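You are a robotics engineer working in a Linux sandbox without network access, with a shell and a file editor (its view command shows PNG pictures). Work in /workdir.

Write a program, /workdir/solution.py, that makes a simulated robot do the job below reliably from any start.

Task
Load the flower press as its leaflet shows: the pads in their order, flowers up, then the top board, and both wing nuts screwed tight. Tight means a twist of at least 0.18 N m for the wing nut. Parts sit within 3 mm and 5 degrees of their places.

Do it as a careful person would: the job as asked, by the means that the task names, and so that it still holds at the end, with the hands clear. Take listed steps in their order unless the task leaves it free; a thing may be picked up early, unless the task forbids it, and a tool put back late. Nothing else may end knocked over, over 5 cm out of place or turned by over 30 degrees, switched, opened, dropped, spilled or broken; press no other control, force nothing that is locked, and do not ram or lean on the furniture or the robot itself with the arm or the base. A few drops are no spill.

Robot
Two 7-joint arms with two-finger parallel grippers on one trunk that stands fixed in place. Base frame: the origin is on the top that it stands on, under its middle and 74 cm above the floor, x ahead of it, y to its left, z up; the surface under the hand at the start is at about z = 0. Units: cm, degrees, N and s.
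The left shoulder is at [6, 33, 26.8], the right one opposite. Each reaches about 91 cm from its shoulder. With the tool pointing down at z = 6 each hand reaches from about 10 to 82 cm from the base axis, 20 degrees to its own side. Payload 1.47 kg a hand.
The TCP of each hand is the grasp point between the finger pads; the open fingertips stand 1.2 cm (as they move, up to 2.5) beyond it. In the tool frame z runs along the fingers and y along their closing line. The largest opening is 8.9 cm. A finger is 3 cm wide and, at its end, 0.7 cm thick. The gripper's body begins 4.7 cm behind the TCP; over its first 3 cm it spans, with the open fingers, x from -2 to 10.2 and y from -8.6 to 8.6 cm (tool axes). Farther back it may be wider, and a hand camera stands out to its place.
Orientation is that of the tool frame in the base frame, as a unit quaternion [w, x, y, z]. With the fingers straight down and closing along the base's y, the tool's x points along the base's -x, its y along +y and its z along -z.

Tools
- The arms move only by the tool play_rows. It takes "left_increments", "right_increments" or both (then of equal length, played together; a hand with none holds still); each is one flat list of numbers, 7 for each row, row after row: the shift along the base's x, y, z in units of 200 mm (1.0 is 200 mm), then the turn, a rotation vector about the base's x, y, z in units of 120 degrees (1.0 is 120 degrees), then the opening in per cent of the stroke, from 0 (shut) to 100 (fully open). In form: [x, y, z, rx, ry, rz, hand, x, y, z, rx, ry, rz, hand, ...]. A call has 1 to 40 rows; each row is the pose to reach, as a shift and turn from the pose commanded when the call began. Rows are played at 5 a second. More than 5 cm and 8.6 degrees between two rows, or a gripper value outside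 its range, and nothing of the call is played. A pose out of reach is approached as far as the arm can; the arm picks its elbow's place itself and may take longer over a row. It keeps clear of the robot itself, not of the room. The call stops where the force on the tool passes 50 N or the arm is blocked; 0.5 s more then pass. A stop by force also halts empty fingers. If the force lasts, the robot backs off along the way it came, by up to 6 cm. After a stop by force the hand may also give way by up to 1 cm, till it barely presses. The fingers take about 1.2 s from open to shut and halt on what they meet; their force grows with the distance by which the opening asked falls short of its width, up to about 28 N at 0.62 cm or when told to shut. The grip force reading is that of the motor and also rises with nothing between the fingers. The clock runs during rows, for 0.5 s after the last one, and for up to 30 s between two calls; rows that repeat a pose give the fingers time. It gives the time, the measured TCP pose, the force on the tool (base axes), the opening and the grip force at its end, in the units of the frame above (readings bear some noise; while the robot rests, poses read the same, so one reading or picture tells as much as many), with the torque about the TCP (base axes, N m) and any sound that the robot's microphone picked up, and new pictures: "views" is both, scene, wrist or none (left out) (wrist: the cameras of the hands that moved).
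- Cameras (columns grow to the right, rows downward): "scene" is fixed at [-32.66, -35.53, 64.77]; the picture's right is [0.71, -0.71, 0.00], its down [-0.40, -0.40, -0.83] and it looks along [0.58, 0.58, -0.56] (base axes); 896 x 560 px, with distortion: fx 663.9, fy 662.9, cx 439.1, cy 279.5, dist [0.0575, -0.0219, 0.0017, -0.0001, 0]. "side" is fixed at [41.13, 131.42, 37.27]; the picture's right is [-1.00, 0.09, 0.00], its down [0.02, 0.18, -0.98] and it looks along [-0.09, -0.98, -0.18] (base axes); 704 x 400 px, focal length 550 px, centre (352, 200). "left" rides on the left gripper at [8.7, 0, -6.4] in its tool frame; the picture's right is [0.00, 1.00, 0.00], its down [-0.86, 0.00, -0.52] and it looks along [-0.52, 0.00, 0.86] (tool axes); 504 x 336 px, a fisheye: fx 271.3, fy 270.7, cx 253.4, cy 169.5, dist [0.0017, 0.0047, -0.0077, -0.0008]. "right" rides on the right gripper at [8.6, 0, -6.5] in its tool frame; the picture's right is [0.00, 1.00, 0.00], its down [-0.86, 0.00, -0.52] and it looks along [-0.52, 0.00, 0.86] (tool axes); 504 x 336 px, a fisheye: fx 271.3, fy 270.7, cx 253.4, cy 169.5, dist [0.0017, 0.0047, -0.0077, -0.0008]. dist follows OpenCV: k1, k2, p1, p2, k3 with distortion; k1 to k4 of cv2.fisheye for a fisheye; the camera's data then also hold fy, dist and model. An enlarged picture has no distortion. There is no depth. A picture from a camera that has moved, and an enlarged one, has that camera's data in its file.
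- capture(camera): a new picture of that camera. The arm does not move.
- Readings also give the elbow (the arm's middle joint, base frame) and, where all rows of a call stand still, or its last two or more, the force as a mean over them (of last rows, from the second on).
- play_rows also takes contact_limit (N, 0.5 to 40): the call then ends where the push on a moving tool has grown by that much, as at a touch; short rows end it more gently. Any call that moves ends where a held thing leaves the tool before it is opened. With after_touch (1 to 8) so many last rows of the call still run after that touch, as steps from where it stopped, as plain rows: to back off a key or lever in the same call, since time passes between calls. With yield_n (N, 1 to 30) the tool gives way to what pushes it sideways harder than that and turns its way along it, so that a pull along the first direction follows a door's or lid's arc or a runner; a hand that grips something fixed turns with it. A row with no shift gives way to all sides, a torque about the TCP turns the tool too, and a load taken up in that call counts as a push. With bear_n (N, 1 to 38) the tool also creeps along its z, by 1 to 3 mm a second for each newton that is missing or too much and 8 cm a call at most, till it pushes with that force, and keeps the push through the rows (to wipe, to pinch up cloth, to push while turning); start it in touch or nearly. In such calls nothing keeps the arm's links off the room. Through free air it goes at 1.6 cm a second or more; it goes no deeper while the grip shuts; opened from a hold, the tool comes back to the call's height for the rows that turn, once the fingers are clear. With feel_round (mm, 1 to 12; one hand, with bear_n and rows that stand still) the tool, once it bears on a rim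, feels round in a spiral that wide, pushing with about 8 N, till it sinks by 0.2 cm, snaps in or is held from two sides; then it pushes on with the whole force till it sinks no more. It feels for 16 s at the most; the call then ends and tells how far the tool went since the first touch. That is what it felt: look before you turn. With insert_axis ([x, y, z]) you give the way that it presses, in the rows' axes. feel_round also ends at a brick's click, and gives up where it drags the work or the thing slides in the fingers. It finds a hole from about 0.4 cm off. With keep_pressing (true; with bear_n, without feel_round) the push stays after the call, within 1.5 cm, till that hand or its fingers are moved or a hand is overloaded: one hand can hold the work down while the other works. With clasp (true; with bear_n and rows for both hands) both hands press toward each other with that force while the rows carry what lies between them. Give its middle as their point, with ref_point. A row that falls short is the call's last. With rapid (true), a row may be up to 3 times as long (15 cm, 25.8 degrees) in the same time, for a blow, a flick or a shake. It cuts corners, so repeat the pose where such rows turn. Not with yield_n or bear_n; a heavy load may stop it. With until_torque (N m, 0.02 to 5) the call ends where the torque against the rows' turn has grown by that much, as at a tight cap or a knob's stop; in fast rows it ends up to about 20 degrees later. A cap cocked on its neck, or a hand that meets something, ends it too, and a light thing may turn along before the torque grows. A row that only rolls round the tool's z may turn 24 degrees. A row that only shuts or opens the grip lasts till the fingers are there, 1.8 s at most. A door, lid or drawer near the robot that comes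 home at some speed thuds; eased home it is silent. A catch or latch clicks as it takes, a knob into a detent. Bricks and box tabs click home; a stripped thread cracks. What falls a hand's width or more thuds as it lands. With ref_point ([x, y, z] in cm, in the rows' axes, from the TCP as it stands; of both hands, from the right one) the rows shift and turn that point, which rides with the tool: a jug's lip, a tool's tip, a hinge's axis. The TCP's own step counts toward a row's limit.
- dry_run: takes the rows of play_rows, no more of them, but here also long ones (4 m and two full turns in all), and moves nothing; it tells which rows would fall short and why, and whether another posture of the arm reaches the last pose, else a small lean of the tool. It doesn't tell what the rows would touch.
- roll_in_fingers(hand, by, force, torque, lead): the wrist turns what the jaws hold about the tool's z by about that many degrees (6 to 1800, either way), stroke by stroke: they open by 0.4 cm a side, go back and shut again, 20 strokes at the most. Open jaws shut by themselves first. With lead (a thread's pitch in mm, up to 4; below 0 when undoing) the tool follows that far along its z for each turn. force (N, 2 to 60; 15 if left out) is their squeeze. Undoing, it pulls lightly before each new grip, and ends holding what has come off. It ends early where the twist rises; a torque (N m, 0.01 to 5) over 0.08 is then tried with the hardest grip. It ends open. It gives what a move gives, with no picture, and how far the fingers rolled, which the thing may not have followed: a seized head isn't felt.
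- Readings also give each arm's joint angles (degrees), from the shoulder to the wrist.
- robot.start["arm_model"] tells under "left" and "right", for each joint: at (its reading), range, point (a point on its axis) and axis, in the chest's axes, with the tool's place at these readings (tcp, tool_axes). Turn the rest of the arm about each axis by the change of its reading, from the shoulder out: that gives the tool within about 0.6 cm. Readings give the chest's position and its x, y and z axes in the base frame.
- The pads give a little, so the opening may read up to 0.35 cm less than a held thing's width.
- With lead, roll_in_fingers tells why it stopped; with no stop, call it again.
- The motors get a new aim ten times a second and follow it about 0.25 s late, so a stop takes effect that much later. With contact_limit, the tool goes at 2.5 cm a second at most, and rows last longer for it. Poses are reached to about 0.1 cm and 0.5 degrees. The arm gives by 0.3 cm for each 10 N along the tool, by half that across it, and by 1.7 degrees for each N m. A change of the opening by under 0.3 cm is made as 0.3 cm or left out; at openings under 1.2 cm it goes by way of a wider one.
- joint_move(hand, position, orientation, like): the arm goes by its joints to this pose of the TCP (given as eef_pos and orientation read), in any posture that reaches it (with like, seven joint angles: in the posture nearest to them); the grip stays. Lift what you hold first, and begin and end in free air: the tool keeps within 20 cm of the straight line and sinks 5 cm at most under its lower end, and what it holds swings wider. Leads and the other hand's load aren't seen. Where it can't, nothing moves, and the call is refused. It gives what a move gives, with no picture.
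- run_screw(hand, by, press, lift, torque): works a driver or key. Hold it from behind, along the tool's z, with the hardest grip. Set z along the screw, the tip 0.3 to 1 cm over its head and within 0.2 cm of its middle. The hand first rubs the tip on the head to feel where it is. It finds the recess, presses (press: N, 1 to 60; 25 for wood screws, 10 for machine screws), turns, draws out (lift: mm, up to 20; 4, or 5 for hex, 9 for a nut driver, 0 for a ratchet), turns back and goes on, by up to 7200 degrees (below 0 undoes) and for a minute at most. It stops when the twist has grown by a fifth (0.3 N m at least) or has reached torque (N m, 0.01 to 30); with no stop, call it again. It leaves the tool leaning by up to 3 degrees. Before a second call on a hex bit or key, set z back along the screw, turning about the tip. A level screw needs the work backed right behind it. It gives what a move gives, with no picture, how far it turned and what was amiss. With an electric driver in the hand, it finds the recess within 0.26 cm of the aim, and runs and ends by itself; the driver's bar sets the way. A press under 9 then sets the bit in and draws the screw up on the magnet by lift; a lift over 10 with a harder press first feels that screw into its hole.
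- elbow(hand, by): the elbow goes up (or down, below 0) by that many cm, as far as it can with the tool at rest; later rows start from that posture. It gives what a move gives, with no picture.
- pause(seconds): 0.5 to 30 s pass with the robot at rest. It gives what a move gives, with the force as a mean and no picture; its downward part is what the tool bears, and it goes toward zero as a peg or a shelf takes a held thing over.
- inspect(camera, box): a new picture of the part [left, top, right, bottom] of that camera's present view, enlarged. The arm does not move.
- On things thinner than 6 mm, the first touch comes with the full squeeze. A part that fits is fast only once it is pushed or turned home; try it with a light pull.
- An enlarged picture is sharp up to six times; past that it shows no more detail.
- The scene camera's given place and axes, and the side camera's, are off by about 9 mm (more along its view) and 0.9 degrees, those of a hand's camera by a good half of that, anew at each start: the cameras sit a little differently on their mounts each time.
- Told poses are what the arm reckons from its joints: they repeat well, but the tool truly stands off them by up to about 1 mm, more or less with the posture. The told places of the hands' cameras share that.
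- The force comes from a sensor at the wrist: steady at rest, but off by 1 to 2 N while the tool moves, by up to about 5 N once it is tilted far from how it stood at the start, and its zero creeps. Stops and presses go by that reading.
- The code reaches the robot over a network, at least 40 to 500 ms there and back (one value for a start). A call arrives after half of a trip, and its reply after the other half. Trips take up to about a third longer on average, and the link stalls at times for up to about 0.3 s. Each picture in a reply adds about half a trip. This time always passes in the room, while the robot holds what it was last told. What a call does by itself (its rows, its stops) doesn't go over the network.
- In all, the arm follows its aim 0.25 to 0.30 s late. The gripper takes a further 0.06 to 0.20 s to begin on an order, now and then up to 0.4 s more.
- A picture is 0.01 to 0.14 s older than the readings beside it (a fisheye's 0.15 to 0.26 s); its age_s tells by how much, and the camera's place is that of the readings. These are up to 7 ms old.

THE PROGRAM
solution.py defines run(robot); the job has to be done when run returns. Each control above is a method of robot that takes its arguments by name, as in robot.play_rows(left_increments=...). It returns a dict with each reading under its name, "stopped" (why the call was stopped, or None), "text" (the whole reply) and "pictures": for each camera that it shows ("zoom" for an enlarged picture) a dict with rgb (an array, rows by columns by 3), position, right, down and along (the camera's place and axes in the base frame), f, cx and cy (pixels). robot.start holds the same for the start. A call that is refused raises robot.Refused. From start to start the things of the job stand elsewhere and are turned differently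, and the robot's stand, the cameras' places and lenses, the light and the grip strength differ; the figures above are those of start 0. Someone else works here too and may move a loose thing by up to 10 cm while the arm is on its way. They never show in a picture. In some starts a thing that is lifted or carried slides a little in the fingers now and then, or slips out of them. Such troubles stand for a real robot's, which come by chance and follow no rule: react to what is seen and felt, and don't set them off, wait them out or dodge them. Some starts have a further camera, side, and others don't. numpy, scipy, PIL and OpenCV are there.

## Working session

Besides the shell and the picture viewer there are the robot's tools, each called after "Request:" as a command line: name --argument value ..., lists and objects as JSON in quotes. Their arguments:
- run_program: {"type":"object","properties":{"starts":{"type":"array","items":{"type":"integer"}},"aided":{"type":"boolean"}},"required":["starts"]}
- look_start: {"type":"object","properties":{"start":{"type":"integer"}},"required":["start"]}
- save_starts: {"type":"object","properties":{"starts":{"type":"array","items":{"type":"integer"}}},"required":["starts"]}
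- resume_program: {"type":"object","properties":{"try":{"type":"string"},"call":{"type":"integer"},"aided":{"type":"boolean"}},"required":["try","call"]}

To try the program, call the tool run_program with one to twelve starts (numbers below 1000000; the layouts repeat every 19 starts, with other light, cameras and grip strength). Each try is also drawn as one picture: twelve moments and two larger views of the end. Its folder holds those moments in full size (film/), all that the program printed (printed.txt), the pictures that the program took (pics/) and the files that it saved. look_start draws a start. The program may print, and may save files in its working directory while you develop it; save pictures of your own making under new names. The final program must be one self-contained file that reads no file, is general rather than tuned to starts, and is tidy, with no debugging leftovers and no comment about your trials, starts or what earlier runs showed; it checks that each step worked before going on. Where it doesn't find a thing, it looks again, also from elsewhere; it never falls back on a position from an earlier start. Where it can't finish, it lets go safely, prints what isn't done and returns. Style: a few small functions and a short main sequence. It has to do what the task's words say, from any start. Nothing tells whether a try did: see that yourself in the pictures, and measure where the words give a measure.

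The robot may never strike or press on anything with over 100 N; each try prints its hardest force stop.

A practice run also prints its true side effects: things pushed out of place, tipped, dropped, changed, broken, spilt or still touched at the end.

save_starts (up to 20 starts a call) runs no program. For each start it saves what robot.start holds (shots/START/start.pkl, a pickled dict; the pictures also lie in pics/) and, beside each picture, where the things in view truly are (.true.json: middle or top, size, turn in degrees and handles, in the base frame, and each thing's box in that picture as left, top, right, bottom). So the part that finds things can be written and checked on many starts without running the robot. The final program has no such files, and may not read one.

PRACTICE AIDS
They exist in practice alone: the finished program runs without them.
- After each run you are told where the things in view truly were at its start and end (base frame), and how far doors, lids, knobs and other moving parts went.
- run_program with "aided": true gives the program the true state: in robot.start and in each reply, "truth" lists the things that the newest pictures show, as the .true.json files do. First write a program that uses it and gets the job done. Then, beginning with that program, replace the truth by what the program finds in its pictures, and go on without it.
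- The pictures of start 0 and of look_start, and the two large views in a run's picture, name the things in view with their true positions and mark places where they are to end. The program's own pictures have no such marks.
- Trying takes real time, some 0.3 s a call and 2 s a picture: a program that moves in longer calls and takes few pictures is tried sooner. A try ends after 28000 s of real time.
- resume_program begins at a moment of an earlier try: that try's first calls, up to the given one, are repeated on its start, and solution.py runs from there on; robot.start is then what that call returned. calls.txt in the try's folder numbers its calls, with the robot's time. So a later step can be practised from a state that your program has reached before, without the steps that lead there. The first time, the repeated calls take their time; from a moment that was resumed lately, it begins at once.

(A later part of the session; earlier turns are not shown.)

Request:
run_program --starts '[5,1,15,0,2,13]' --aided true

```text
start 5: the program crashed; ended at 24 s after 12 calls; force stops 0; side effects: none; picture: runs/009_start5/film.png
truly, at the start (base frame, cm): press base middle [15.5, -10.5, 4.4], turned -75.0 degrees; buttercup pad middle [33.7, 8.4, 1.3], turned 0.0 degrees; cornflower pad middle [33.7, 35.4, 1.3], turned 0.0 degrees; dog rose pad middle [14.4, 18.4, 1.3], turned 50.0 degrees; plain pad middle [33.7, 26.4, 1.3], turned 0.0 degrees; top board middle [33.7, -0.6, 1.4], turned 0.0 degrees; wing nut middle [24.9, -9.2, 1.1], turned 86.0 degrees; wing nut middle [35.2, -9.6, 1.1], turned 135.0 degrees; leaflet middle [55.4, 17.9, 13.3], turned -90.0 degrees; craft board middle [28.8, 17.8, 0.4], turned -90.0 degrees; welcome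 sign middle [61.7, -21.4, 2.5], turned -90.0 degrees
truly, at the end (base frame, cm): press base middle [15.5, -10.5, 4.4], turned -75.0 degrees; buttercup pad middle [33.7, 8.4, 1.3], turned 0.0 degrees; cornflower pad middle [33.7, 35.4, 1.3], turned 0.0 degrees; dog rose pad middle [14.4, 18.4, 1.3], turned 50.0 degrees; plain pad middle [33.7, 26.4, 1.3], turned 0.0 degrees; top board middle [33.7, -0.6, 1.4], turned 0.0 degrees; wing nut middle [24.9, -9.2, 1.1], turned 86.0 degrees; wing nut middle [35.2, -9.6, 1.1], turned 135.0 degrees; craft board middle [28.8, 17.8, 0.4], turned -90.0 degrees; leaflet middle [55.4, 17.9, 13.3], turned -90.0 degrees
   travel  dt 3.7 dq 141 err [-0.03 -0.01  0.04] [ 0.1 -0.2 -0.2] qerr [-1. -0.  0. -0.  0. -0. -0.] sag 0.0 
   travel  dt 3.3 dq 113 err [-0.06  0.04 -0.06] [-0.3  0.   0.2] qerr [-1.  0.  0. -0.  1.  0. -1.] sag 0.0 
   travel  dt 3.8 dq 115 err [-0.01  0.02 -0.06] [ 0.   0.  -0.2] qerr [-3.  0.  2.  0.  2. -1. -2.] sag 1.3 
   travel  dt 2.9 dq 66 err [-0.05 -0.03 -0.01] [0.1 0.  0.2] qerr [-4.  0.  4. -0.  0.  0.  0.] sag 0.0 
   travel  dt 6.2 dq 231 err [0.   0.03 0.01] [0.1 0.1 0.2] qerr [-1. -0.  1. -0.  0.  0. -0.] sag 0.0 
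   travel  dt 3.4 dq 91 err [-0.01 -0.01 -0.01] [ 0.3  0.2 -0. ] qerr [ 0.  0. -0. -0. -0.  0.  0.] sag 0.5 
spot [ 28. -20.   0.]
Traceback (most recent call last):
  File "solution.py", line 178, in run
    travel(x,L,bolt+[0,0,14],R) if q[4]<100 else trav(x,L,bolt+[0,0,14],R,q)
    ~~~~~~^^^^^^^^^^^^^^^^^^^^^
  File "solution.py", line 117, in travel
    x.call('joint_move',hand=h,position=p.tolist(),orientation=[w[3],*w[:3]],like=q.tolist()); x.cmd[h]=(p,R)
    ~~~~~~^^^^^^^^^^^^^^^^^^^^^^^^^^^^^^^^^^^^^^^^^^^^^^^^^^^^^^^^^^^^^^^^^^^^^^^^^^^^^^^^^^^
  File "solution.py", line 16, in call
    r=getattr(s.robot,name)(**k); s.r.update({a:b for a,b in r.items()}); return r
Refused: it found no way there; nothing moved

start 1: the program crashed; ended at 24 s after 11 calls; force stops 0; side effects: none; picture: runs/009_start1/film.png
truly, at the start (base frame, cm): press base middle [21.5, 30.8, 4.8], turned 76.0 degrees; buttercup pad middle [38.1, 18.9, 1.3], turned 0.0 degrees; cornflower pad middle [38.3, 45.9, 1.3], turned 0.0 degrees; dog rose pad middle [17.8, -1.8, 0.5], turned 170.0 degrees; plain pad middle [38.2, 36.9, 1.3], turned 0.0 degrees; top board middle [38.0, 9.9, 1.4], turned 0.0 degrees; wing nut middle [24.7, 9.6, 1.9], turned -169.0 degrees; wing nut middle [41.2, -3.4, 1.1], turned -62.0 degrees; leaflet middle [60.3, 27.7, 13.3], turned -88.0 degrees; welcome sign middle [66.7, -11.4, 2.5], turned -90.0 degrees; craft board middle [33.2, 28.3, 0.4], turned -90.0 degrees
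truly, at the end (base frame, cm): press base middle [21.5, 30.8, 4.8], turned 76.0 degrees; buttercup pad middle [38.1, 18.9, 1.3], turned 0.0 degrees; cornflower pad middle [38.3, 45.9, 1.3], turned 0.0 degrees; dog rose pad middle [17.8, -1.8, 0.5], turned 170.0 degrees; plain pad middle [38.2, 36.9, 1.3], turned 0.0 degrees; top board middle [38.0, 9.9, 1.4], turned 0.0 degrees; wing nut middle [24.7, 9.6, 1.9], turned -169.0 degrees; wing nut middle [41.2, -3.4, 1.1], turned -62.0 degrees; craft board middle [33.2, 28.3, 0.4], turned -90.0 degrees
   travel  dt 3.5 dq 135 err [-0.03  0.03  0.01] [-0.2  0.   0. ] qerr [ 1.  0. -0.  0. -0.  0.  0.] sag 0.0 
   travel  dt 4.9 dq 203 err [0.01 0.   0.02] [-0.1 -0.2  0.3] qerr [-1. -0.  0.  0.  1.  0. -0.] sag 0.0 
   travel  dt 3.4 dq 114 err [-0.06 -0.01  0.04] [ 0.2 -0.1 -0.1] qerr [-2.  0.  2.  0.  2. -1. -2.] sag 1.4 
   travel  dt 2.7 dq 66 err [-0.03 -0.05 -0.02] [ 0.2 -0.1 -0.1] qerr [-4.  0.  4. -0.  0.  0. -0.] sag -0.0 
   travel  dt 5.7 dq 231 err [-0.04 -0.04 -0.02] [ 0.2 -0.  -0.1] qerr [-0.  0.  1. -0.  0.  0. -0.] sag 0.0 
   travel  dt 3.0 dq 91 err [ 0.   -0.   -0.04] [ 0.1  0.  -0. ] qerr [-0.  0.  0. -0. -0. -0.  0.] sag 0.5 
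spot [ 28. -13.   0.]
Traceback (most recent call last):
  File "solution.py", line 178, in run
    travel(x,L,bolt+[0,0,14],R) if q[4]<100 else trav(x,L,bolt+[0,0,14],R,q)
                                   ~^^^
TypeError: 'NoneType' object is not subscriptable

start 15: the program crashed; ended at 36 s after 19 calls; force stops 0; side effects: fp base is still touched; picture: runs/009_start15/film.png
truly, at the start (base frame, cm): press base middle [17.6, 33.2, 4.5], turned 98.0 degrees; buttercup pad middle [38.7, 23.4, 1.3], turned 0.0 degrees; cornflower pad middle [38.7, 50.4, 1.3], turned 0.0 degrees; dog rose pad middle [38.7, 32.4, 1.3], turned 0.0 degrees; plain pad middle [38.7, 41.4, 1.3], turned 0.0 degrees; top board middle [37.8, 5.5, 1.1], turned 80.0 degrees; wing nut middle [25.8, 5.9, 1.1], turned -125.0 degrees; wing nut middle [21.1, 19.5, 1.9], turned 73.0 degrees; leaflet middle [59.9, 31.2, 13.3], turned -90.0 degrees; craft board middle [33.8, 32.8, 0.4], turned -90.0 degrees; welcome sign middle [66.7, -6.4, 2.5], turned -90.0 degrees
truly, at the end (base frame, cm): press base middle [17.5, 33.1, 11.5], turned 98.0 degrees; buttercup pad middle [38.7, 23.4, 1.3], turned 0.0 degrees; cornflower pad middle [38.7, 50.4, 1.3], turned 0.0 degrees; dog rose pad middle [38.7, 32.4, 1.3], turned 0.0 degrees; plain pad middle [38.7, 41.4, 1.3], turned 0.0 degrees; top board middle [37.8, 5.5, 1.1], turned 80.0 degrees; wing nut middle [25.8, 5.9, 1.1], turned -125.0 degrees; wing nut middle [21.1, 19.5, 1.9], turned 73.0 degrees; craft board middle [33.8, 32.8, 0.4], turned -90.0 degrees; leaflet middle [59.9, 31.2, 13.3], turned -90.0 degrees
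   travel  dt 3.7 dq 138 err [ 0.   -0.02  0.  ] [-0.1  0.1 -0.1] qerr [-1.  0.  0. -0. -0.  0. -0.] sag 0.0 
   travel  dt 4.6 dq 193 err [ 0.03 -0.01  0.  ] [-0.1 -0.1 -0.1] qerr [-1.  0.  0. -0.  1.  0. -1.] sag 0.0 
   travel  dt 3.3 dq 115 err [-0.06  0.02 -0.02] [0.2 0.2 0. ] qerr [-3.  0.  2.  0.  2. -1. -2.] sag 1.4 
   travel  dt 2.3 dq 66 err [-0.07 -0.04  0.  ] [0.2 0.2 0. ] qerr [-4.  0.  4. -0.  0.  0. -0.] sag 0.0 
   travel  dt 5.6 dq 231 err [-0.01 -0.01 -0.02] [-0.   0.1  0.2] qerr [-1.  0.  1. -0.  0.  0. -0.] sag 0.0 
   travel  dt 2.8 dq 91 err [-0.01 -0.04  0.  ] [ 0.   0.  -0.3] qerr [ 0.  0. -0. -0. -0.  0. -0.] sag 0.5 
spot [22. -7.  0.]
   travel  dt 3.8 dq 134 err [-0.024 -0.013 -0.03 ] [-0.2 -0.  -0.1] qerr [ -3. -22.  15. -12.   7. -34.   0.] sag 14.0 
above t 29.2 p [18.64 25.79 12.  ] yaw 7.9 z [ 0.    -0.004 -1.   ] F [-0.2, 0.0, -0.3] M [-0.01, -0.03, 0.0] gap 4.99 0.0 J [88.2, -37.1, -38.5, 162.7, 151.4, -51.5, -97.5] 
grip t 34.3 p [18.64 25.84  6.02] yaw 7.9 z [ 0.    -0.006 -1.   ] F [0.0, 1.2, 0.1] M [-0.05, 0.02, -0.02] gap 0.78 20.7 J [92.3, -24.8, -46.9, 166.6, 148.0, -34.9, -96.9] 
lift t 35.4 p [18.62 25.85 12.98] yaw 7.9 z [ 0.001 -0.008 -1.   ] F [0.0, 0.1, -2.1] M [-0.15, -0.01, -0.01] gap 0.78 21.1 J [88.1, -39.2, -37.6, 162.1, 151.8, -54.0, -97.4] 
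{'name': 'press base', 'centre': [17.5, 33.1, 11.5], 'size': [18.0, 5.6, 8.0], 'yaw': 98.0, 'tilt': 11, 'foot_top_z': [6.9, 16.1]}
Traceback (most recent call last):
  File "solution.py", line 182, in run
    travel(x,L,g,T@R); print(seen(x,'press base')); x.pic(L,tag='basecarry')
    ~~~~~~^^^^^^^^^^^
  File "solution.py", line 117, in travel
    x.call('joint_move',hand=h,position=p.tolist(),orientation=[w[3],*w[:3]],like=q.tolist()); x.cmd[h]=(p,R)
    ~~~~~~^^^^^^^^^^^^^^^^^^^^^^^^^^^^^^^^^^^^^^^^^^^^^^^^^^^^^^^^^^^^^^^^^^^^^^^^^^^^^^^^^^^
  File "solution.py", line 16, in call
    r=getattr(s.robot,name)(**k); s.r.update({a:b for a,b in r.items()}); return r
Refused: it found no way there; nothing moved

start 0: the program ran to its end; ended at 556 s after 233 calls; force stops 0; side effects: none; picture: runs/009_start0/film.png
truly, at the start (base frame, cm): press base middle [18.3, 18.9, 4.8], turned -90.0 degrees; buttercup pad middle [33.7, 8.4, 1.3], turned 0.0 degrees; cornflower pad middle [33.7, 35.4, 1.3], turned 0.0 degrees; dog rose pad middle [33.7, 17.4, 1.3], turned 0.0 degrees; plain pad middle [33.7, 26.4, 1.3], turned 0.0 degrees; top board middle [38.3, -7.7, 1.2], turned -84.0 degrees; wing nut middle [14.6, -11.6, 1.1], turned -155.0 degrees; wing nut middle [22.1, -3.1, 1.9], turned 19.0 degrees; leaflet middle [55.4, 17.9, 13.3], turned -90.0 degrees; craft board middle [28.8, 17.8, 0.4], turned -90.0 degrees; welcome sign middle [61.7, -21.4, 2.5], turned -90.0 degrees
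truly, at the end (base frame, cm): press base middle [33.1, 5.6, 4.8], turned 49.0 degrees; buttercup pad middle [33.1, 5.6, 2.8], turned 49.0 degrees; cornflower pad middle [33.0, 5.6, 3.7], turned 49.0 degrees; dog rose pad middle [33.1, 5.6, 4.6], turned 49.0 degrees; plain pad middle [33.1, 5.7, 5.5], turned 49.0 degrees; top board middle [33.1, 5.6, 6.6], turned 49.0 degrees; wing nut middle [28.2, 0.1, 8.3], turned 132.0 degrees; wing nut middle [38.0, 11.2, 8.3], turned -6.0 degrees; craft board middle [28.8, 17.8, 0.4], turned -90.0 degrees; leaflet middle [55.4, 17.9, 13.3], turned -90.0 degrees; welcome sign middle [61.7, -21.4, 2.5], turned -90.0 degrees
, 0.4]  ([([28.0, 0.4, 8.3], 129.0), ([38.1, 11.3, 8.3], -142.0)], 47.0) []
   back 491.3 [38.06, 11.31, 9.72] yaw -139.8 F [0.3, 0.6, 0.3] Mz -0.05 gap 1.81 RF [0.7, 0.3, 0.3]  ([([28.0, 0.4, 8.3], 129.0), ([38.1, 11.3, 8.3], -137.0)], 47.0) []
tq 0.20 498.0 [38.05, 11.3, 9.71] yaw 176.4 F [0.5, 0.1, 0.3] Mz 0.08 gap 1.81 RF [0.6, 0.3, 0.2]  ([([28.0, 0.4, 8.3], 129.0), ([38.1, 11.3, 8.3], 179.0)], 47.0) []
   back 499.1 [38.05, 11.31, 9.72] yaw -178.9 F [0.4, -0.1, 0.3] Mz -0.06 gap 1.81 RF [0.6, 0.3, 0.2]  ([([28.0, 0.4, 8.3], 129.0), ([38.1, 11.3, 8.3], -176.0)], 47.0) []
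regrip
tq 0.40 510.7 [38.07, 11.31, 9.73] yaw -52.8 F [0.3, -0.3, 0.1] Mz 0.05 gap 1.78 RF [0.5, 0.3, 0.2]  ([([28.0, 0.4, 8.3], 130.0), ([38.0, 11.3, 8.3], 141.0)], 48.0) []
   back 511.9 [38.08, 11.32, 9.73] yaw -47.6 F [0.4, 0.0, 0.1] Mz -0.02 gap 1.78 RF [0.6, 0.4, 0.2]  ([([28.0, 0.4, 8.3], 130.0), ([38.0, 11.3, 8.3], 146.0)], 48.0) []
tq 0.50 517.0 [38.07, 11.29, 9.72] yaw -91.3 F [0.9, -0.6, 0.5] Mz 0.22 gap 1.81 RF [0.5, 0.3, 0.0]  ([([28.0, 0.4, 8.3], 130.0), ([38.0, 11.3, 8.3], 112.0)], 47.0) []
   back 518.3 [38.06, 11.28, 9.72] yaw -86.9 F [0.5, 0.1, 0.4] Mz -0.09 gap 1.78 RF [0.5, 0.3, 0.3]  ([([28.0, 0.4, 8.3], 130.0), ([38.0, 11.3, 8.3], 113.0)], 47.0) []
tq 0.60 523.5 [38.07, 11.29, 9.71] yaw -130.6 F [0.6, 0.1, 0.1] Mz 0.13 gap 1.81 RF [-0.2, 1.4, 0.1]  ([([27.8, 0.6, 8.3], 128.0), ([38.1, 11.3, 8.2], 73.0)], 46.0) []
   back 524.6 [38.07, 11.28, 9.71] yaw -125.7 F [0.5, 0.3, 0.2] Mz -0.08 gap 1.81 RF [-0.2, 1.3, 0.1]  ([([27.8, 0.6, 8.3], 128.0), ([38.1, 11.3, 8.3], 78.0)], 46.0) []
tq 0.70 529.8 [38.07, 11.29, 9.69] yaw -169.6 F [0.7, 0.0, 0.0] Mz 0.13 gap 1.81 RF [-0.1, 1.1, 0.1]  ([([27.8, 0.6, 8.3], 128.0), ([38.1, 11.3, 8.2], 34.0)], 46.0) []
   back 530.9 [38.07, 11.29, 9.7] yaw -165.1 F [0.4, 0.5, -0.1] Mz -0.09 gap 1.81 RF [0.1, 1.1, 0.2]  ([([27.8, 0.6, 8.3], 128.0), ([38.1, 11.3, 8.2], 39.0)], 46.0) []
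regrip
tq 0.80 542.5 [38.08, 11.33, 9.77] yaw -38.4 F [0.7, 0.1, 0.4] Mz 0.15 gap 1.81 RF [-0.5, 1.6, 0.0]  ([([27.8, 0.7, 8.3], 129.0), ([38.1, 11.3, 8.2], -14.0)], 46.0) []
   back 543.6 [38.09, 11.33, 9.77] yaw -33.8 F [0.6, 0.2, 0.0] Mz -0.1 gap 1.81 RF [-0.1, 1.2, 0.2]  ([([27.8, 0.7, 8.3], 129.0), ([38.1, 11.3, 8.2], -10.0)], 46.0) []
   travel  dt 1.5 dq 31 err [-0.031 -0.063  0.01 ] [ 0.1 -0.1  0.1] qerr [ 0. -0. -0.  0. -0. -0.  0.] sag 0.0 
   travel  dt 3.4 dq 126 err [ 0.02 -0.01  0.06] [ 0.   0.1 -0.1] qerr [ 1.  0. -0. -0. -0.  0.  1.] sag 0.0

start 2: the program ran to its end; ended at 255 s after 129 calls; force stops 0; side effects: fp nut is still touched; picture: runs/009_start2/film.png
truly, at the start (base frame, cm): press base middle [13.0, 17.4, 4.5], turned -35.0 degrees; buttercup pad middle [33.4, 7.9, 1.3], turned -2.0 degrees; cornflower pad middle [34.2, 34.9, 1.3], turned -2.0 degrees; dog rose pad middle [33.7, 16.9, 1.3], turned -2.0 degrees; plain pad middle [33.9, 25.9, 1.3], turned -2.0 degrees; top board middle [36.0, -13.1, 0.6], turned 16.0 degrees; wing nut middle [20.5, -12.5, 1.1], turned -35.0 degrees; wing nut middle [22.3, -0.6, 1.9], turned 74.0 degrees; leaflet middle [55.4, 17.9, 13.3], turned -90.0 degrees; craft board middle [28.7, 17.5, 0.4], turned -92.0 degrees; welcome sign middle [61.7, -21.4, 2.5], turned -90.0 degrees
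truly, at the end (base frame, cm): press base middle [32.6, 9.2, 4.8], turned -1.0 degrees; buttercup pad middle [32.6, 9.3, 2.9], turned -1.0 degrees; cornflower pad middle [32.6, 9.3, 3.8], turned -1.0 degrees; dog rose pad middle [32.6, 9.2, 4.7], turned -1.0 degrees; plain pad middle [32.5, 9.2, 5.6], turned -1.0 degrees; top board middle [25.7, 3.6, 6.1], turned -73.0 degrees; wing nut middle [25.1, 9.7, 15.9], turned -91.0 degrees; wing nut middle [22.3, -0.6, 1.9], turned 74.0 degrees; craft board middle [28.7, 17.5, 0.4], turned -92.0 degrees; leaflet middle [55.4, 17.9, 13.3], turned -90.0 degrees
-0.1, 0.5, 0.2] M [-0.01, -0.09, 0.01] gap 5.6 27.7 J [68.1, 38.5, 1.3, 88.3, -1.1, 53.1, 69.8] STOP
     ["stopped in row 9 (left hand): the force on the tool changed by as much as was asked; the commanded pose now lies on the row's line, as far along as the tool got"]
{'name': 'top board', 'centre': [28.1, -24.9, 5.8], 'size': [18.0, 5.6, 1.2], 'yaw': 0.0, 'tilt': 0, 'foot_top_z': [5.2, 6.4]}
   travel  dt 1.4 dq 11 err [ 0.005 -0.07  -0.007] [0.2 0.  0.1] qerr [-1.  0.  1. -1. -0.  0.  0.] sag 0.0 
pressgrip t 204.7 p [ 27.73 -25.02   2.88] yaw 0.1 z [ 0.171  0.004 -0.985] F [0.3, 0.3, 0.1] M [-0.06, 0.02, -0.05] gap 5.84 27.1 J [72.1, 41.2, -0.1, 93.1, -13.7, 43.6, 81.9] 
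{'name': 'press base', 'centre': [28.1, -25.0, 8.0], 'size': [18.0, 5.6, 8.0], 'yaw': 0.0, 'tilt': 0, 'foot_top_z': [4.0, 12.0]}
   travel  dt 2.4 dq 67 err [ 0.095 -0.26   0.303] [-0.5 -0.2  0.1] qerr [-1. -0.  1. -0.  1.  0. -0.] sag 0.0 
pressput t 209.8 p [31.6   9.94  7.13] yaw 0.1 z [ 0.175 -0.006 -0.984] F [-0.5, -1.2, -1.0] M [-0.03, 0.04, -0.06] gap 5.88 27.5 J [42.7, -9.8, 0.7, 160.0, -17.0, 23.1, 58.7] STOP
     ["stopped in row 2 (left hand): the force on the tool changed by as much as was asked; the commanded pose now lies on the row's line, as far along as the tool got"]
{'name': 'press base', 'centre': [32.5, 9.2, 4.8], 'size': [18.0, 5.6, 8.0], 'yaw': -1.0, 'tilt': 0, 'foot_top_z': [0.8, 8.8]} {'name': 'top board', 'centre': [32.0, 9.2, 9.4], 'size': [18.0, 5.6, 1.2], 'yaw': 0.0, 'tilt': 0, 'foot_top_z': [8.8, 10.0]}
   travel  dt 2.5 dq 49 err [-0.04 -0.04 -0.01] [ 0.1  0.1 -0. ] qerr [ -2. -10.   2.  -2.  -0.  12.   0.] sag 8.0 
nut t 224.0 p [ 20.49 -12.48   2.7 ] yaw -35.0 z [-0.003 -0.001 -1.   ] F [-0.1, 0.2, 0.3] M [0.0, -0.01, 0.0] gap 1.79 27.8 J [70.3, 21.0, 2.0, 126.9, -1.2, 32.1, 38.2] 
   travel  dt 3.2 dq 104 err [-0.031 -0.011 -0.01 ] [-0.2  0.   0.2] qerr [-3. -0.  3.  0.  2. -0. -2.] sag 0.0 
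touch 232.9 [25.02, 9.33, 12.68] yaw 90.0 F [-0.5, 0.0, 0.4] Mz 0.0 gap 1.79 RF [0.5, 0.2, 0.0] row 4 (left hand): the force on the tool cha ([([25.0, 9.3, 11.1], 89.0)], -1.0) []
feel t 250.4 p [25.03  9.61 12.57] yaw 88.9 z [ 0.004 -0.004 -1.   ] F [-3.1, 1.8, 7.8] M [-0.03, 0.06, -0.01] gap 1.79 28.6 J [45.4, -24.8, 5.8, 159.1, 3.4, 45.4, 137.2] 
     ['the left tool went since the first touch: [-0.02, 0.32, -0.12]']
first 253.2 [25.1, 9.7, 12.56] yaw -90.2 F [-0.3, -0.2, 3.3] Mz -0.01 gap 1.79 RF [0.5, 0.3, 0.1]  ([([25.1, 9.7, 11.1], -91.0)], -1.0) []
not on

start 13: the program ran to its end; ended at 477 s after 231 calls; force stops 0; side effects: none; picture: runs/009_start13/film.png
truly, at the start (base frame, cm): press base middle [19.4, 14.3, 4.8], turned -75.0 degrees; buttercup pad middle [38.7, 13.4, 1.3], turned 0.0 degrees; cornflower pad middle [38.7, 40.4, 1.3], turned 0.0 degrees; dog rose pad middle [38.7, 22.4, 1.3], turned 0.0 degrees; plain pad middle [38.7, 31.4, 1.3], turned 0.0 degrees; top board middle [38.7, 4.4, 1.4], turned 0.0 degrees; wing nut middle [27.1, 11.4, 1.9], turned -79.0 degrees; wing nut middle [34.7, -10.4, 1.1], turned -61.0 degrees; leaflet middle [59.8, 23.3, 13.3], turned -90.0 degrees; craft board middle [33.8, 22.8, 0.4], turned -90.0 degrees; welcome sign middle [66.7, -16.4, 2.5], turned -90.0 degrees
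truly, at the end (base frame, cm): press base middle [31.9, 21.9, 4.8], turned -5.0 degrees; buttercup pad middle [31.8, 22.0, 2.8], turned -5.0 degrees; cornflower pad middle [31.8, 22.0, 3.7], turned -5.0 degrees; dog rose pad middle [31.9, 22.0, 4.6], turned -5.0 degrees; plain pad middle [31.9, 22.0, 5.5], turned -5.0 degrees; top board middle [31.9, 22.0, 6.6], turned -5.0 degrees; wing nut middle [24.5, 22.6, 8.3], turned 44.0 degrees; wing nut middle [39.2, 21.3, 8.3], turned -84.0 degrees; craft board middle [33.8, 22.8, 0.4], turned -90.0 degrees; leaflet middle [59.8, 23.3, 13.3], turned -90.0 degrees
.2] Mz -0.11 gap 1.79 RF [-0.2, 0.9, 0.4]  ([([24.5, 22.2, 8.3], 46.0), ([39.3, 21.6, 8.3], 52.0)], -2.0) []
regrip
tq 0.20 443.6 [39.34, 21.69, 9.88] yaw -25.3 F [-0.2, -0.2, 0.2] Mz 0.21 gap 1.79 RF [0.1, 0.5, 0.4]  ([([24.5, 22.2, 8.3], 46.0), ([39.3, 21.7, 8.2], -1.0)], -2.0) []
   back 444.6 [39.35, 21.69, 9.88] yaw -20.7 F [-0.5, 0.1, 0.8] Mz -0.04 gap 1.77 RF [0.0, 0.4, 0.5]  ([([24.5, 22.2, 8.3], 46.0), ([39.3, 21.7, 8.2], -1.0)], -2.0) []
tq 0.40 450.4 [39.34, 21.68, 9.86] yaw -64.1 F [-0.3, -0.2, 0.5] Mz 0.21 gap 1.79 RF [0.4, 1.1, 0.1]  ([([24.5, 22.2, 8.3], 46.0), ([39.3, 21.7, 8.2], -40.0)], -2.0) []
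   back 451.4 [39.34, 21.68, 9.86] yaw -60.0 F [-0.3, 0.5, 0.5] Mz -0.08 gap 1.77 RF [0.3, 0.9, 0.2]  ([([24.5, 22.2, 8.3], 46.0), ([39.3, 21.7, 8.2], -40.0)], -2.0) []
tq 0.50 457.2 [39.32, 21.63, 9.85] yaw -103.1 F [-0.2, -1.1, 0.8] Mz 0.25 gap 1.79 RF [0.4, 1.3, 0.1]  ([([24.5, 22.2, 8.3], 46.0), ([39.3, 21.6, 8.2], -79.0)], -2.0) []
   back 458.2 [39.35, 21.7, 9.9] yaw -98.9 F [1.5, 1.1, 0.3] Mz -0.1 gap 1.77 RF [-0.1, 0.0, 0.5]  ([([24.6, 22.2, 8.3], 47.0), ([39.4, 21.8, 8.3], -78.0)], -2.0) []
tq 0.60 461.0 [39.29, 21.55, 9.86] yaw -108.0 F [0.2, -0.8, 0.4] Mz 0.16 gap 1.79 RF [0.0, 1.2, 0.4] row 6 (left hand): the torque grew by the am ([([24.5, 22.3, 8.3], 46.0), ([39.3, 21.6, 8.2], -83.0)], -3.0) []
   back 462.0 [39.33, 21.57, 9.88] yaw -103.3 F [1.8, 1.1, 0.3] Mz -0.1 gap 1.77 RF [-0.1, -0.1, 0.4]  ([([24.6, 22.2, 8.3], 46.0), ([39.4, 21.6, 8.3], -82.0)], -2.0) []
tq 0.70 463.6 [39.27, 21.44, 9.84] yaw -109.2 F [0.1, -0.7, 0.5] Mz 0.18 gap 1.79 RF [-0.2, 1.1, 0.3] row 5 (left hand): the torque grew by the am ([([24.5, 22.4, 8.3], 45.0), ([39.3, 21.4, 8.2], -84.0)], -4.0) []
   back 464.6 [39.28, 21.46, 9.84] yaw -104.5 F [0.1, 0.4, 1.0] Mz -0.1 gap 1.77 RF [-0.4, 0.9, 0.3]  ([([24.5, 22.4, 8.3], 45.0), ([39.3, 21.4, 8.2], -84.0)], -4.0) []
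tq 0.80 466.2 [39.24, 21.35, 9.84] yaw -110.6 F [-1.1, -0.5, 0.7] Mz 0.33 gap 1.79 RF [-0.2, 1.8, -0.5] row 5 (left hand): the torque grew by the am ([([24.5, 22.6, 8.3], 44.0), ([39.2, 21.3, 8.2], -85.0)], -5.0) []
   back 467.4 [39.24, 21.34, 9.84] yaw -106.1 F [-0.2, 0.5, 0.5] Mz -0.11 gap 1.77 RF [-0.5, 0.9, 0.1]  ([([24.5, 22.6, 8.3], 44.0), ([39.2, 21.3, 8.2], -84.0)], -5.0) []
   travel  dt 1.6 dq 30 err [ 0.079 -0.011  0.05 ] [-0.1  0.1  0.2] qerr [-5. -0.  5. -0.  1. -0. -1.] sag 0.0 
   travel  dt 2.7 dq 97 err [-0.05 -0.02 -0.03] [-0.1 -0.1  0.2] qerr [ 0. -0.  0.  0. -0. -0. -0.] sag 0.0
```

```bash
cd /workdir; for s in 13 0; do echo == $s; sed -n '/pressgrip/,$p' runs/009_start$s/printed.txt | grep -v "travel.*sag [-0-9.]* $" | sed 's/ (left hand): the torque grew by the am[a-z]*/ TQ/; s/ RF/ R/; s/\[\]$//' | grep -v "^   back\|stopped in row .*force on the tool changed"| cut -c1-200; done
```

```text
== 13
pressgrip t 158.0 p [ 22.75 -19.78   2.92] yaw -1.8 z [ 0.173 -0.007 -0.985] F [0.1, 0.0, 0.6] M [-0.01, 0.04, -0.05] gap 5.72 27.7 J [77.0, 30.7, -2.2, 111.4, -14.5, 35.9, 84.8] 
{'name': 'press base', 'centre': [23.1, -19.8, 8.0], 'size': [18.0, 5.6, 8.0], 'yaw': -2.0, 'tilt': 0, 'foot_top_z': [4.0, 12.0]}
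pressput t 164.1 p [31.65 21.95  3.72] yaw -0.1 z [ 0.171 -0.    -0.985] F [-0.4, 0.1, -2.7] M [-0.09, 0.03, 0.01] gap 5.72 27.5 J [19.3, -14.7, 3.5, 174.5, -14.9, 11.4, 37.0] STOP
{'name': 'press base', 'centre': [32.0, 22.0, 4.8], 'size': [18.0, 5.6, 8.0], 'yaw': 0.0, 'tilt': 0, 'foot_top_z': [0.8, 8.8]} {'name': 'top board', 'centre': [32.1, 22.0, 6.6], 'size': [18.0, 5.6, 1.
nut t 176.8 p [27.07 11.44  3.43] yaw -78.9 z [-0.003 -0.    -1.   ] F [-0.3, 0.4, 0.7] M [-0.03, 0.0, 0.0] gap 1.79 27.7 J [45.8, -6.5, -0.2, 163.1, 0.4, 23.6, -33.7] 
touch 185.6 [24.52, 22.0, 10.59] yaw 89.8 F [0.3, 0.1, 1.0] Mz 0.0 gap 1.79 R [0.1, 0.1, 0.1] row 10 (left hand): the force on the tool ch ([([24.6, 22.0, 9.0], 90.0)], -1.0) 
first 188.1 [24.51, 22.02, 10.52] yaw -90.0 F [1.8, 2.0, 0.9] Mz 0.03 gap 1.79 R [0.1, 0.2, 0.0]  ([([24.5, 22.0, 9.0], -89.0)], 0.0) 
fence t 196.8 p [39.46 21.97  7.18] yaw 0.2 z [-0.258 -0.001 -0.966] F [0.2, 0.2, 0.3] M [-0.03, 0.01, 0.01] gap 6.08 0.0 J [53.5, 52.0, 1.7, 64.6, 11.3, 72.5, 50.2] 
roll0 203.4 [24.47, 21.97, 10.47] yaw -89.9 F [-1.4, 0.6, 0.6] Mz -0.02 gap 1.79 R [0.2, 0.2, 0.5]  ([([24.5, 22.0, 8.9], 91.0)], 0.0) 
roll4 230.1 [24.48, 21.98, 10.22] yaw -90.2 F [-0.4, 0.0, 0.3] Mz 0.01 gap 1.79 R [0.2, 0.1, 0.2]  ([([24.5, 22.0, 8.6], 89.0)], 0.0) 
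roll8 257.5 [24.46, 22.04, 10.0] yaw -90.0 F [-0.5, 0.5, 0.5] Mz 0.02 gap 1.79 R [0.4, 0.1, 0.3]  ([([24.5, 22.0, 8.4], 90.0)], 0.0) 
roll10 271.9 [24.5, 22.03, 9.83] yaw -88.5 F [-0.7, -0.9, 0.3] Mz -0.14 gap 1.79 R [0.2, 0.1, 0.3] row 8 TQ ([([24.5, 22.1, 8.3], 93.0)], 0.0) 
tq 0.10 272.9 [24.49, 22.04, 9.83] yaw -89.8 F [-0.5, 0.4, 0.4] Mz -0.11 gap 1.79 R [0.3, 0.1, 0.3] row 3 TQ ([([24.5, 22.1, 8.3], 94.0)], 0.0) 
tq 0.15 278.8 [24.49, 22.07, 9.83] yaw -104.8 F [-0.1, 0.8, 0.5] Mz -0.13 gap 1.77 R [0.4, 0.0, 0.5] row 11 (left hand): the torque grew by the a ([([24.5, 22.1, 8.3], 92.0)], 0.0) 
tq 0.20 283.4 [24.5, 22.09, 9.79] yaw -112.6 F [0.0, 0.7, 0.4] Mz -0.1 gap 1.77 R [0.4, 0.0, 0.4] row 8 TQ ([([24.5, 22.1, 8.3], 87.0)], 0.0) 
tq 0.25 287.8 [24.51, 22.11, 9.79] yaw -120.0 F [0.2, 0.6, 0.3] Mz -0.09 gap 1.77 R [0.5, 0.2, 0.3] row 8 TQ ([([24.5, 22.1, 8.3], 83.0)], 0.0) 
tq 0.30 295.0 [24.54, 22.14, 9.78] yaw -158.4 F [0.0, 0.4, 0.5] Mz 0.12 gap 1.79 R [0.3, -0.2, 0.2]  ([([24.5, 22.1, 8.3], 45.0)], -2.0) 
nut t 314.6 p [ 34.73 -10.42   2.68] yaw -61.0 z [ 0. -0. -1.] F [0.0, 0.2, 0.3] M [-0.02, -0.01, 0.0] gap 1.79 28.6 J [55.9, 27.1, 0.6, 116.9, -0.4, 36.0, -4.3] 
touch 322.1 [39.39, 21.75, 11.35] yaw 90.0 F [-0.6, 0.4, 0.6] Mz 0.0 gap 1.79 R [0.1, -0.2, 0.1] row 8 (left hand): the force on the tool cha ([([24.5, 22.1, 8.3], 47.0), ([39.4, 21.7, 9.8], 90.0)], -
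feel t 326.2 p [39.3  21.72 10.6 ] yaw 90.0 z [-0.003  0.    -1.   ] F [0.2, 0.3, 0.8] M [-0.05, -0.05, 0.0] gap 1.79 27.8 J [18.9, -10.8, -0.2, 150.8, 0.0, 40.2, 108.7] STOP
     ['the left tool went since the first touch: [-0.1, -0.04, -0.75]', 'stopped in row 5 (left hand): it sank and bears again, or is held from two sides; the commanded pose is now the measured one']
first 328.6 [39.3, 21.66, 10.55] yaw -90.4 F [-2.9, -0.8, 3.5] Mz 0.03 gap 1.79 R [0.1, -0.2, 0.2]  ([([24.5, 22.1, 8.3], 46.0), ([39.3, 21.7, 9.0], -90.0)], -1.0) 
fence t 339.0 p [24.44 22.04  7.16] yaw 179.2 z [ 0.258 -0.008 -0.966] F [-0.1, 0.2, 0.2] M [-0.04, 0.01, -0.01] gap 6.08 0.0 J [73.5, 30.1, 2.5, 104.2, -22.8, 44.6, -87.4] 
roll0 345.6 [39.33, 21.74, 10.44] yaw -90.0 F [0.1, 0.6, 0.3] Mz 0.02 gap 1.79 R [0.0, 0.2, 0.2]  ([([24.5, 22.1, 8.3], 47.0), ([39.3, 21.8, 8.9], 90.0)], -1.0) 
roll4 372.7 [39.29, 21.69, 10.19] yaw -89.8 F [0.3, 0.4, 0.3] Mz 0.02 gap 1.79 R [0.0, 0.1, 0.4]  ([([24.5, 22.1, 8.3], 47.0), ([39.3, 21.7, 8.7], 90.0)], -1.0) 
roll8 400.3 [39.29, 21.66, 10.0] yaw -90.0 F [-0.5, -0.1, 0.0] Mz -0.02 gap 1.79 R [-0.1, 0.0, 0.4]  ([([24.5, 22.1, 8.3], 47.0), ([39.3, 21.7, 8.4], 89.0)], -1.0) 
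roll10 413.9 [39.31, 21.66, 9.9] yaw -90.2 F [-0.1, 0.6, 0.5] Mz 0.07 gap 1.79 R [-0.2, -0.1, 0.5] row 8 TQ ([([24.5, 22.1, 8.3], 47.0), ([39.3, 21.7, 8.3], 89.0)], -1.0) 
tq 0.10 414.9 [39.31, 21.66, 9.9] yaw -91.5 F [-0.4, 0.5, 0.5] Mz -0.11 gap 1.79 R [-0.2, 0.0, 0.5] row 3 TQ ([([24.5, 22.1, 8.3], 47.0), ([39.3, 21.7, 8.3], 87.0)], -1.0) 
tq 0.20 422.3 [39.31, 21.7, 9.89] yaw -117.7 F [0.1, 0.6, 0.6] Mz -0.13 gap 1.77 R [-0.1, 0.1, 0.4] row 17 (left hand): the torque grew by the a ([([24.5, 22.1, 8.3], 47.0), ([39.3, 21.7, 8.3], 81.0)]
tq 0.30 431.1 [39.31, 21.66, 9.88] yaw -156.3 F [-0.3, -0.2, 0.4] Mz 0.11 gap 1.79 R [-0.1, 0.9, 0.3]  ([([24.5, 22.2, 8.3], 46.0), ([39.3, 21.6, 8.3], 48.0)], -2.0) 
regrip
tq 0.20 443.6 [39.34, 21.69, 9.88] yaw -25.3 F [-0.2, -0.2, 0.2] Mz 0.21 gap 1.79 R [0.1, 0.5, 0.4]  ([([24.5, 22.2, 8.3], 46.0), ([39.3, 21.7, 8.2], -1.0)], -2.0) 
tq 0.40 450.4 [39.34, 21.68, 9.86] yaw -64.1 F [-0.3, -0.2, 0.5] Mz 0.21 gap 1.79 R [0.4, 1.1, 0.1]  ([([24.5, 22.2, 8.3], 46.0), ([39.3, 21.7, 8.2], -40.0)], -2.0) 
tq 0.50 457.2 [39.32, 21.63, 9.85] yaw -103.1 F [-0.2, -1.1, 0.8] Mz 0.25 gap 1.79 R [0.4, 1.3, 0.1]  ([([24.5, 22.2, 8.3], 46.0), ([39.3, 21.6, 8.2], -79.0)], -2.0) 
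tq 0.60 461.0 [39.29, 21.55, 9.86] yaw -108.0 F [0.2, -0.8, 0.4] Mz 0.16 gap 1.79 R [0.0, 1.2, 0.4] row 6 TQ ([([24.5, 22.3, 8.3], 46.0), ([39.3, 21.6, 8.2], -83.0)], -3.0) 
tq 0.70 463.6 [39.27, 21.44, 9.84] yaw -109.2 F [0.1, -0.7, 0.5] Mz 0.18 gap 1.79 R [-0.2, 1.1, 0.3] row 5 TQ ([([24.5, 22.4, 8.3], 45.0), ([39.3, 21.4, 8.2], -84.0)], -4.0) 
tq 0.80 466.2 [39.24, 21.35, 9.84] yaw -110.6 F [-1.1, -0.5, 0.7] Mz 0.33 gap 1.79 R [-0.2, 1.8, -0.5] row 5 TQ ([([24.5, 22.6, 8.3], 44.0), ([39.2, 21.3, 8.2], -85.0)], -5.0) 
== 0
pressgrip t 176.4 p [ 25.84 -21.56   2.84] yaw -3.0 z [ 0.173 -0.012 -0.985] F [0.1, -0.1, 0.6] M [0.01, 0.02, 0.0] gap 5.81 27.9 J [73.7, 34.4, -1.4, 105.3, -14.1, 37.5, 80.5] 
{'name': 'press base', 'centre': [26.2, -21.5, 7.9], 'size': [18.0, 5.6, 8.0], 'yaw': -3.0, 'tilt': 0, 'foot_top_z': [3.9, 11.9]}
pressput t 182.7 p [31.66  6.94  3.67] yaw -0.0 z [ 0.175 -0.002 -0.985] F [-0.8, 0.6, -2.2] M [0.01, -0.04, 0.0] gap 5.77 27.4 J [49.3, 1.5, -3.7, 155.5, -24.3, 17.2, 68.5] STOP
{'name': 'press base', 'centre': [32.0, 6.9, 4.8], 'size': [18.0, 5.6, 8.0], 'yaw': 0.0, 'tilt': 0, 'foot_top_z': [0.8, 8.8]} {'name': 'top board', 'centre': [32.0, 6.9, 6.6], 'size': [18.0, 5.6, 1.2]
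nut t 197.8 p [ 14.61 -11.59   2.68] yaw -154.9 z [-0.002  0.002 -1.   ] F [0.0, 0.2, 0.3] M [-0.01, -0.01, 0.0] gap 1.81 28.3 J [76.3, 17.8, 2.7, 132.0, -1.4, 30.3, -74.9] 
touch 208.4 [24.49, 6.94, 11.35] yaw 89.8 F [-0.1, 0.1, -0.1] Mz 0.0 gap 1.81 R [0.3, 0.0, 0.3] row 9 (left hand): the force on the tool cha ([([24.5, 6.9, 9.8], 90.0)], 0.0) 
feel t 226.4 p [24.02  6.98 10.52] yaw 89.8 z [ 0.  0. -1.] F [-3.0, 2.6, 7.1] M [0.04, 0.09, 0.02] gap 1.81 27.8 J [51.5, -17.9, 4.0, 157.6, 1.9, 40.4, 143.7] 
     ['the left tool went since the first touch: [-0.5, 0.05, -0.09]']
first 228.9 [24.03, 7.01, 10.44] yaw -90.8 F [-1.8, 0.9, 1.4] Mz 0.03 gap 1.81 R [0.5, 0.1, 0.2]  ([([24.0, 7.0, 9.0], -91.0)], 19.0) 
fence t 237.5 p [39.54  6.94  9.95] yaw 0.1 z [-0.262 -0.002 -0.965] F [0.4, -0.2, 0.3] M [0.03, 0.05, 0.03] gap 6.07 0.1 J [44.4, 26.1, 1.5, 102.8, 11.4, 62.3, 39.5] 
roll0 244.6 [24.04, 6.93, 10.4] yaw -90.6 F [0.0, 0.0, -0.2] Mz 0.02 gap 1.81 R [0.5, 0.0, 0.4]  ([([24.1, 6.9, 8.9], 89.0)], 19.0) 
roll4 274.0 [24.04, 6.98, 10.16] yaw -90.6 F [0.5, 0.4, 0.2] Mz 0.04 gap 1.81 R [0.6, 0.0, 0.7]  ([([24.1, 6.9, 8.6], 89.0)], 19.0) 
roll8 301.6 [24.06, 6.92, 9.95] yaw -90.8 F [0.2, 0.6, 0.1] Mz -0.03 gap 1.81 R [0.5, 0.0, 0.8]  ([([24.0, 6.9, 8.4], 88.0)], 19.0) 
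roll10 316.3 [24.08, 6.95, 9.86] yaw -62.4 F [0.4, -0.3, 0.1] Mz -0.07 gap 1.78 R [0.5, 0.1, 0.6] row 8 TQ ([([24.1, 6.9, 8.3], 108.0)], 19.0) 
tq 0.10 317.4 [24.09, 6.95, 9.86] yaw -62.7 F [0.2, -0.2, 0.0] Mz -0.06 gap 1.78 R [0.6, 0.1, 0.7] row 2 TQ ([([24.1, 6.9, 8.3], 105.0)], 19.0) 
tq 0.15 319.7 [24.09, 6.94, 9.86] yaw -58.7 F [0.7, 0.0, 0.1] Mz -0.13 gap 1.78 R [0.4, 0.1, 0.6] row 3 TQ ([([24.1, 6.9, 8.3], 105.0)], 19.0) 
tq 0.20 323.0 [24.09, 6.94, 9.86] yaw -59.7 F [0.3, 0.3, 0.1] Mz -0.11 gap 1.7 R [0.4, 0.1, 0.7] row 4 TQ ([([24.1, 6.9, 8.3], 105.0)], 19.0) 
tq 0.25 328.1 [24.1, 6.93, 9.85] yaw -69.2 F [0.1, -0.1, 0.3] Mz -0.06 gap 1.78 R [0.4, 0.1, 0.6] row 9 TQ ([([24.1, 7.0, 8.3], 100.0)], 19.0) 
tq 0.30 336.4 [24.09, 6.97, 9.85] yaw -107.5 F [-1.8, 2.1, 0.9] Mz 0.25 gap 1.81 R [0.6, -0.4, 0.8]  ([([24.1, 7.0, 8.3], 96.0)], 16.0) 
nut t 359.6 p [22.12 -3.08  3.49] yaw 19.0 z [ 0.001 -0.004 -1.   ] F [0.2, -0.1, -0.1] M [0.01, 0.02, 0.0] gap 1.81 28.0 J [59.9, 8.1, 5.7, 144.8, -1.5, 27.0, 86.0] 
touch 367.0 [38.38, 11.1, 11.32] yaw 89.8 F [0.1, 0.0, -0.1] Mz -0.01 gap 1.81 R [0.4, 0.0, 0.3] row 9 (left hand): the force on the tool cha ([([24.1, 6.9, 8.3], 97.0), ([38.4, 11.1, 9.7], 90.0)], 16
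feel t 384.7 p [38.25 11.07 10.54] yaw 90.3 z [ 0.006 -0.006 -1.   ] F [0.4, -2.0, 5.7] M [-0.06, 0.0, 0.03] gap 1.81 27.6 J [36.8, -3.9, -2.5, 144.0, -0.3, 39.5, 124.8] 
     ['the left tool went since the first touch: [-0.15, -0.05, -0.1]']
first 387.3 [38.21, 11.07, 10.47] yaw -89.0 F [0.6, -3.6, 4.3] Mz 0.02 gap 1.81 R [0.4, 0.0, 0.2]  ([([28.2, 0.2, 8.3], 128.0), ([38.2, 11.1, 9.0], -87.0)], 47.0) 
fence t 398.9 p [23.98  6.93  7.23] yaw -164.0 z [ 0.252  0.071 -0.965] F [0.6, 0.0, 0.3] M [0.0, 0.1, -0.02] gap 6.07 0.0 J [65.4, 5.7, 2.7, 142.0, -29.1, 25.7, -102.2] 
roll0 406.2 [37.99, 11.27, 10.22] yaw -89.4 F [-1.7, -2.1, 0.8] Mz 0.02 gap 1.81 R [0.5, 0.1, 0.3]  ([([28.3, 0.2, 8.3], 130.0), ([38.0, 11.3, 8.9], 94.0)], 49.0) 
roll4 436.9 [38.03, 11.37, 10.0] yaw -89.2 F [1.9, 1.4, 0.3] Mz 0.01 gap 1.81 R [0.5, 0.1, 0.2]  ([([28.2, 0.3, 8.3], 129.0), ([38.0, 11.3, 8.7], 93.0)], 48.0) 
roll8 466.5 [38.01, 11.35, 9.72] yaw -89.1 F [0.2, 0.2, -0.3] Mz 0.06 gap 1.81 R [0.6, 0.2, 0.2]  ([([28.2, 0.3, 8.3], 129.0), ([38.0, 11.3, 8.4], 92.0)], 48.0) 
roll9 474.0 [38.02, 11.32, 9.72] yaw -58.6 F [0.6, 0.2, 0.4] Mz -0.06 gap 1.81 R [0.6, 0.3, 0.1] row 8 TQ ([([28.1, 0.3, 8.3], 129.0), ([38.0, 11.3, 8.3], -57.0)], 48.0) 
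tq 0.10 476.8 [38.02, 11.32, 9.71] yaw -67.0 F [0.7, 0.6, 0.1] Mz -0.07 gap 1.81 R [0.5, 0.3, 0.1] row 5 TQ ([([28.1, 0.3, 8.3], 129.0), ([38.0, 11.3, 8.3], -65.0)], 48.0) 
tq 0.20 483.8 [38.05, 11.31, 9.71] yaw -105.6 F [0.8, -0.1, 0.3] Mz 0.06 gap 1.81 R [0.5, 0.2, 0.1]  ([([28.0, 0.4, 8.3], 129.0), ([38.1, 11.3, 8.3], -104.0)], 47.0) 
tq 0.30 490.1 [38.06, 11.31, 9.71] yaw -144.6 F [0.3, -0.1, 0.3] Mz 0.09 gap 1.81 R [0.4, 0.2, 0.4]  ([([28.0, 0.4, 8.3], 129.0), ([38.1, 11.3, 8.3], -142.0)], 47.0) 
tq 0.20 498.0 [38.05, 11.3, 9.71] yaw 176.4 F [0.5, 0.1, 0.3] Mz 0.08 gap 1.81 R [0.6, 0.3, 0.2]  ([([28.0, 0.4, 8.3], 129.0), ([38.1, 11.3, 8.3], 179.0)], 47.0) 
regrip
tq 0.40 510.7 [38.07, 11.31, 9.73] yaw -52.8 F [0.3, -0.3, 0.1] Mz 0.05 gap 1.78 R [0.5, 0.3, 0.2]  ([([28.0, 0.4, 8.3], 130.0), ([38.0, 11.3, 8.3], 141.0)], 48.0) 
tq 0.50 517.0 [38.07, 11.29, 9.72] yaw -91.3 F [0.9, -0.6, 0.5] Mz 0.22 gap 1.81 R [0.5, 0.3, 0.0]  ([([28.0, 0.4, 8.3], 130.0), ([38.0, 11.3, 8.3], 112.0)], 47.0) 
tq 0.60 523.5 [38.07, 11.29, 9.71] yaw -130.6 F [0.6, 0.1, 0.1] Mz 0.13 gap 1.81 R [-0.2, 1.4, 0.1]  ([([27.8, 0.6, 8.3], 128.0), ([38.1, 11.3, 8.2], 73.0)], 46.0) 
tq 0.70 529.8 [38.07, 11.29, 9.69] yaw -169.6 F [0.7, 0.0, 0.0] Mz 0.13 gap 1.81 R [-0.1, 1.1, 0.1]  ([([27.8, 0.6, 8.3], 128.0), ([38.1, 11.3, 8.2], 34.0)], 46.0) 
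regrip
tq 0.80 542.5 [38.08, 11.33, 9.77] yaw -38.4 F [0.7, 0.1, 0.4] Mz 0.15 gap 1.81 R [-0.5, 1.6, 0.0]  ([([27.8, 0.7, 8.3], 129.0), ([38.1, 11.3, 8.2], -14.0)], 46.0) 
```

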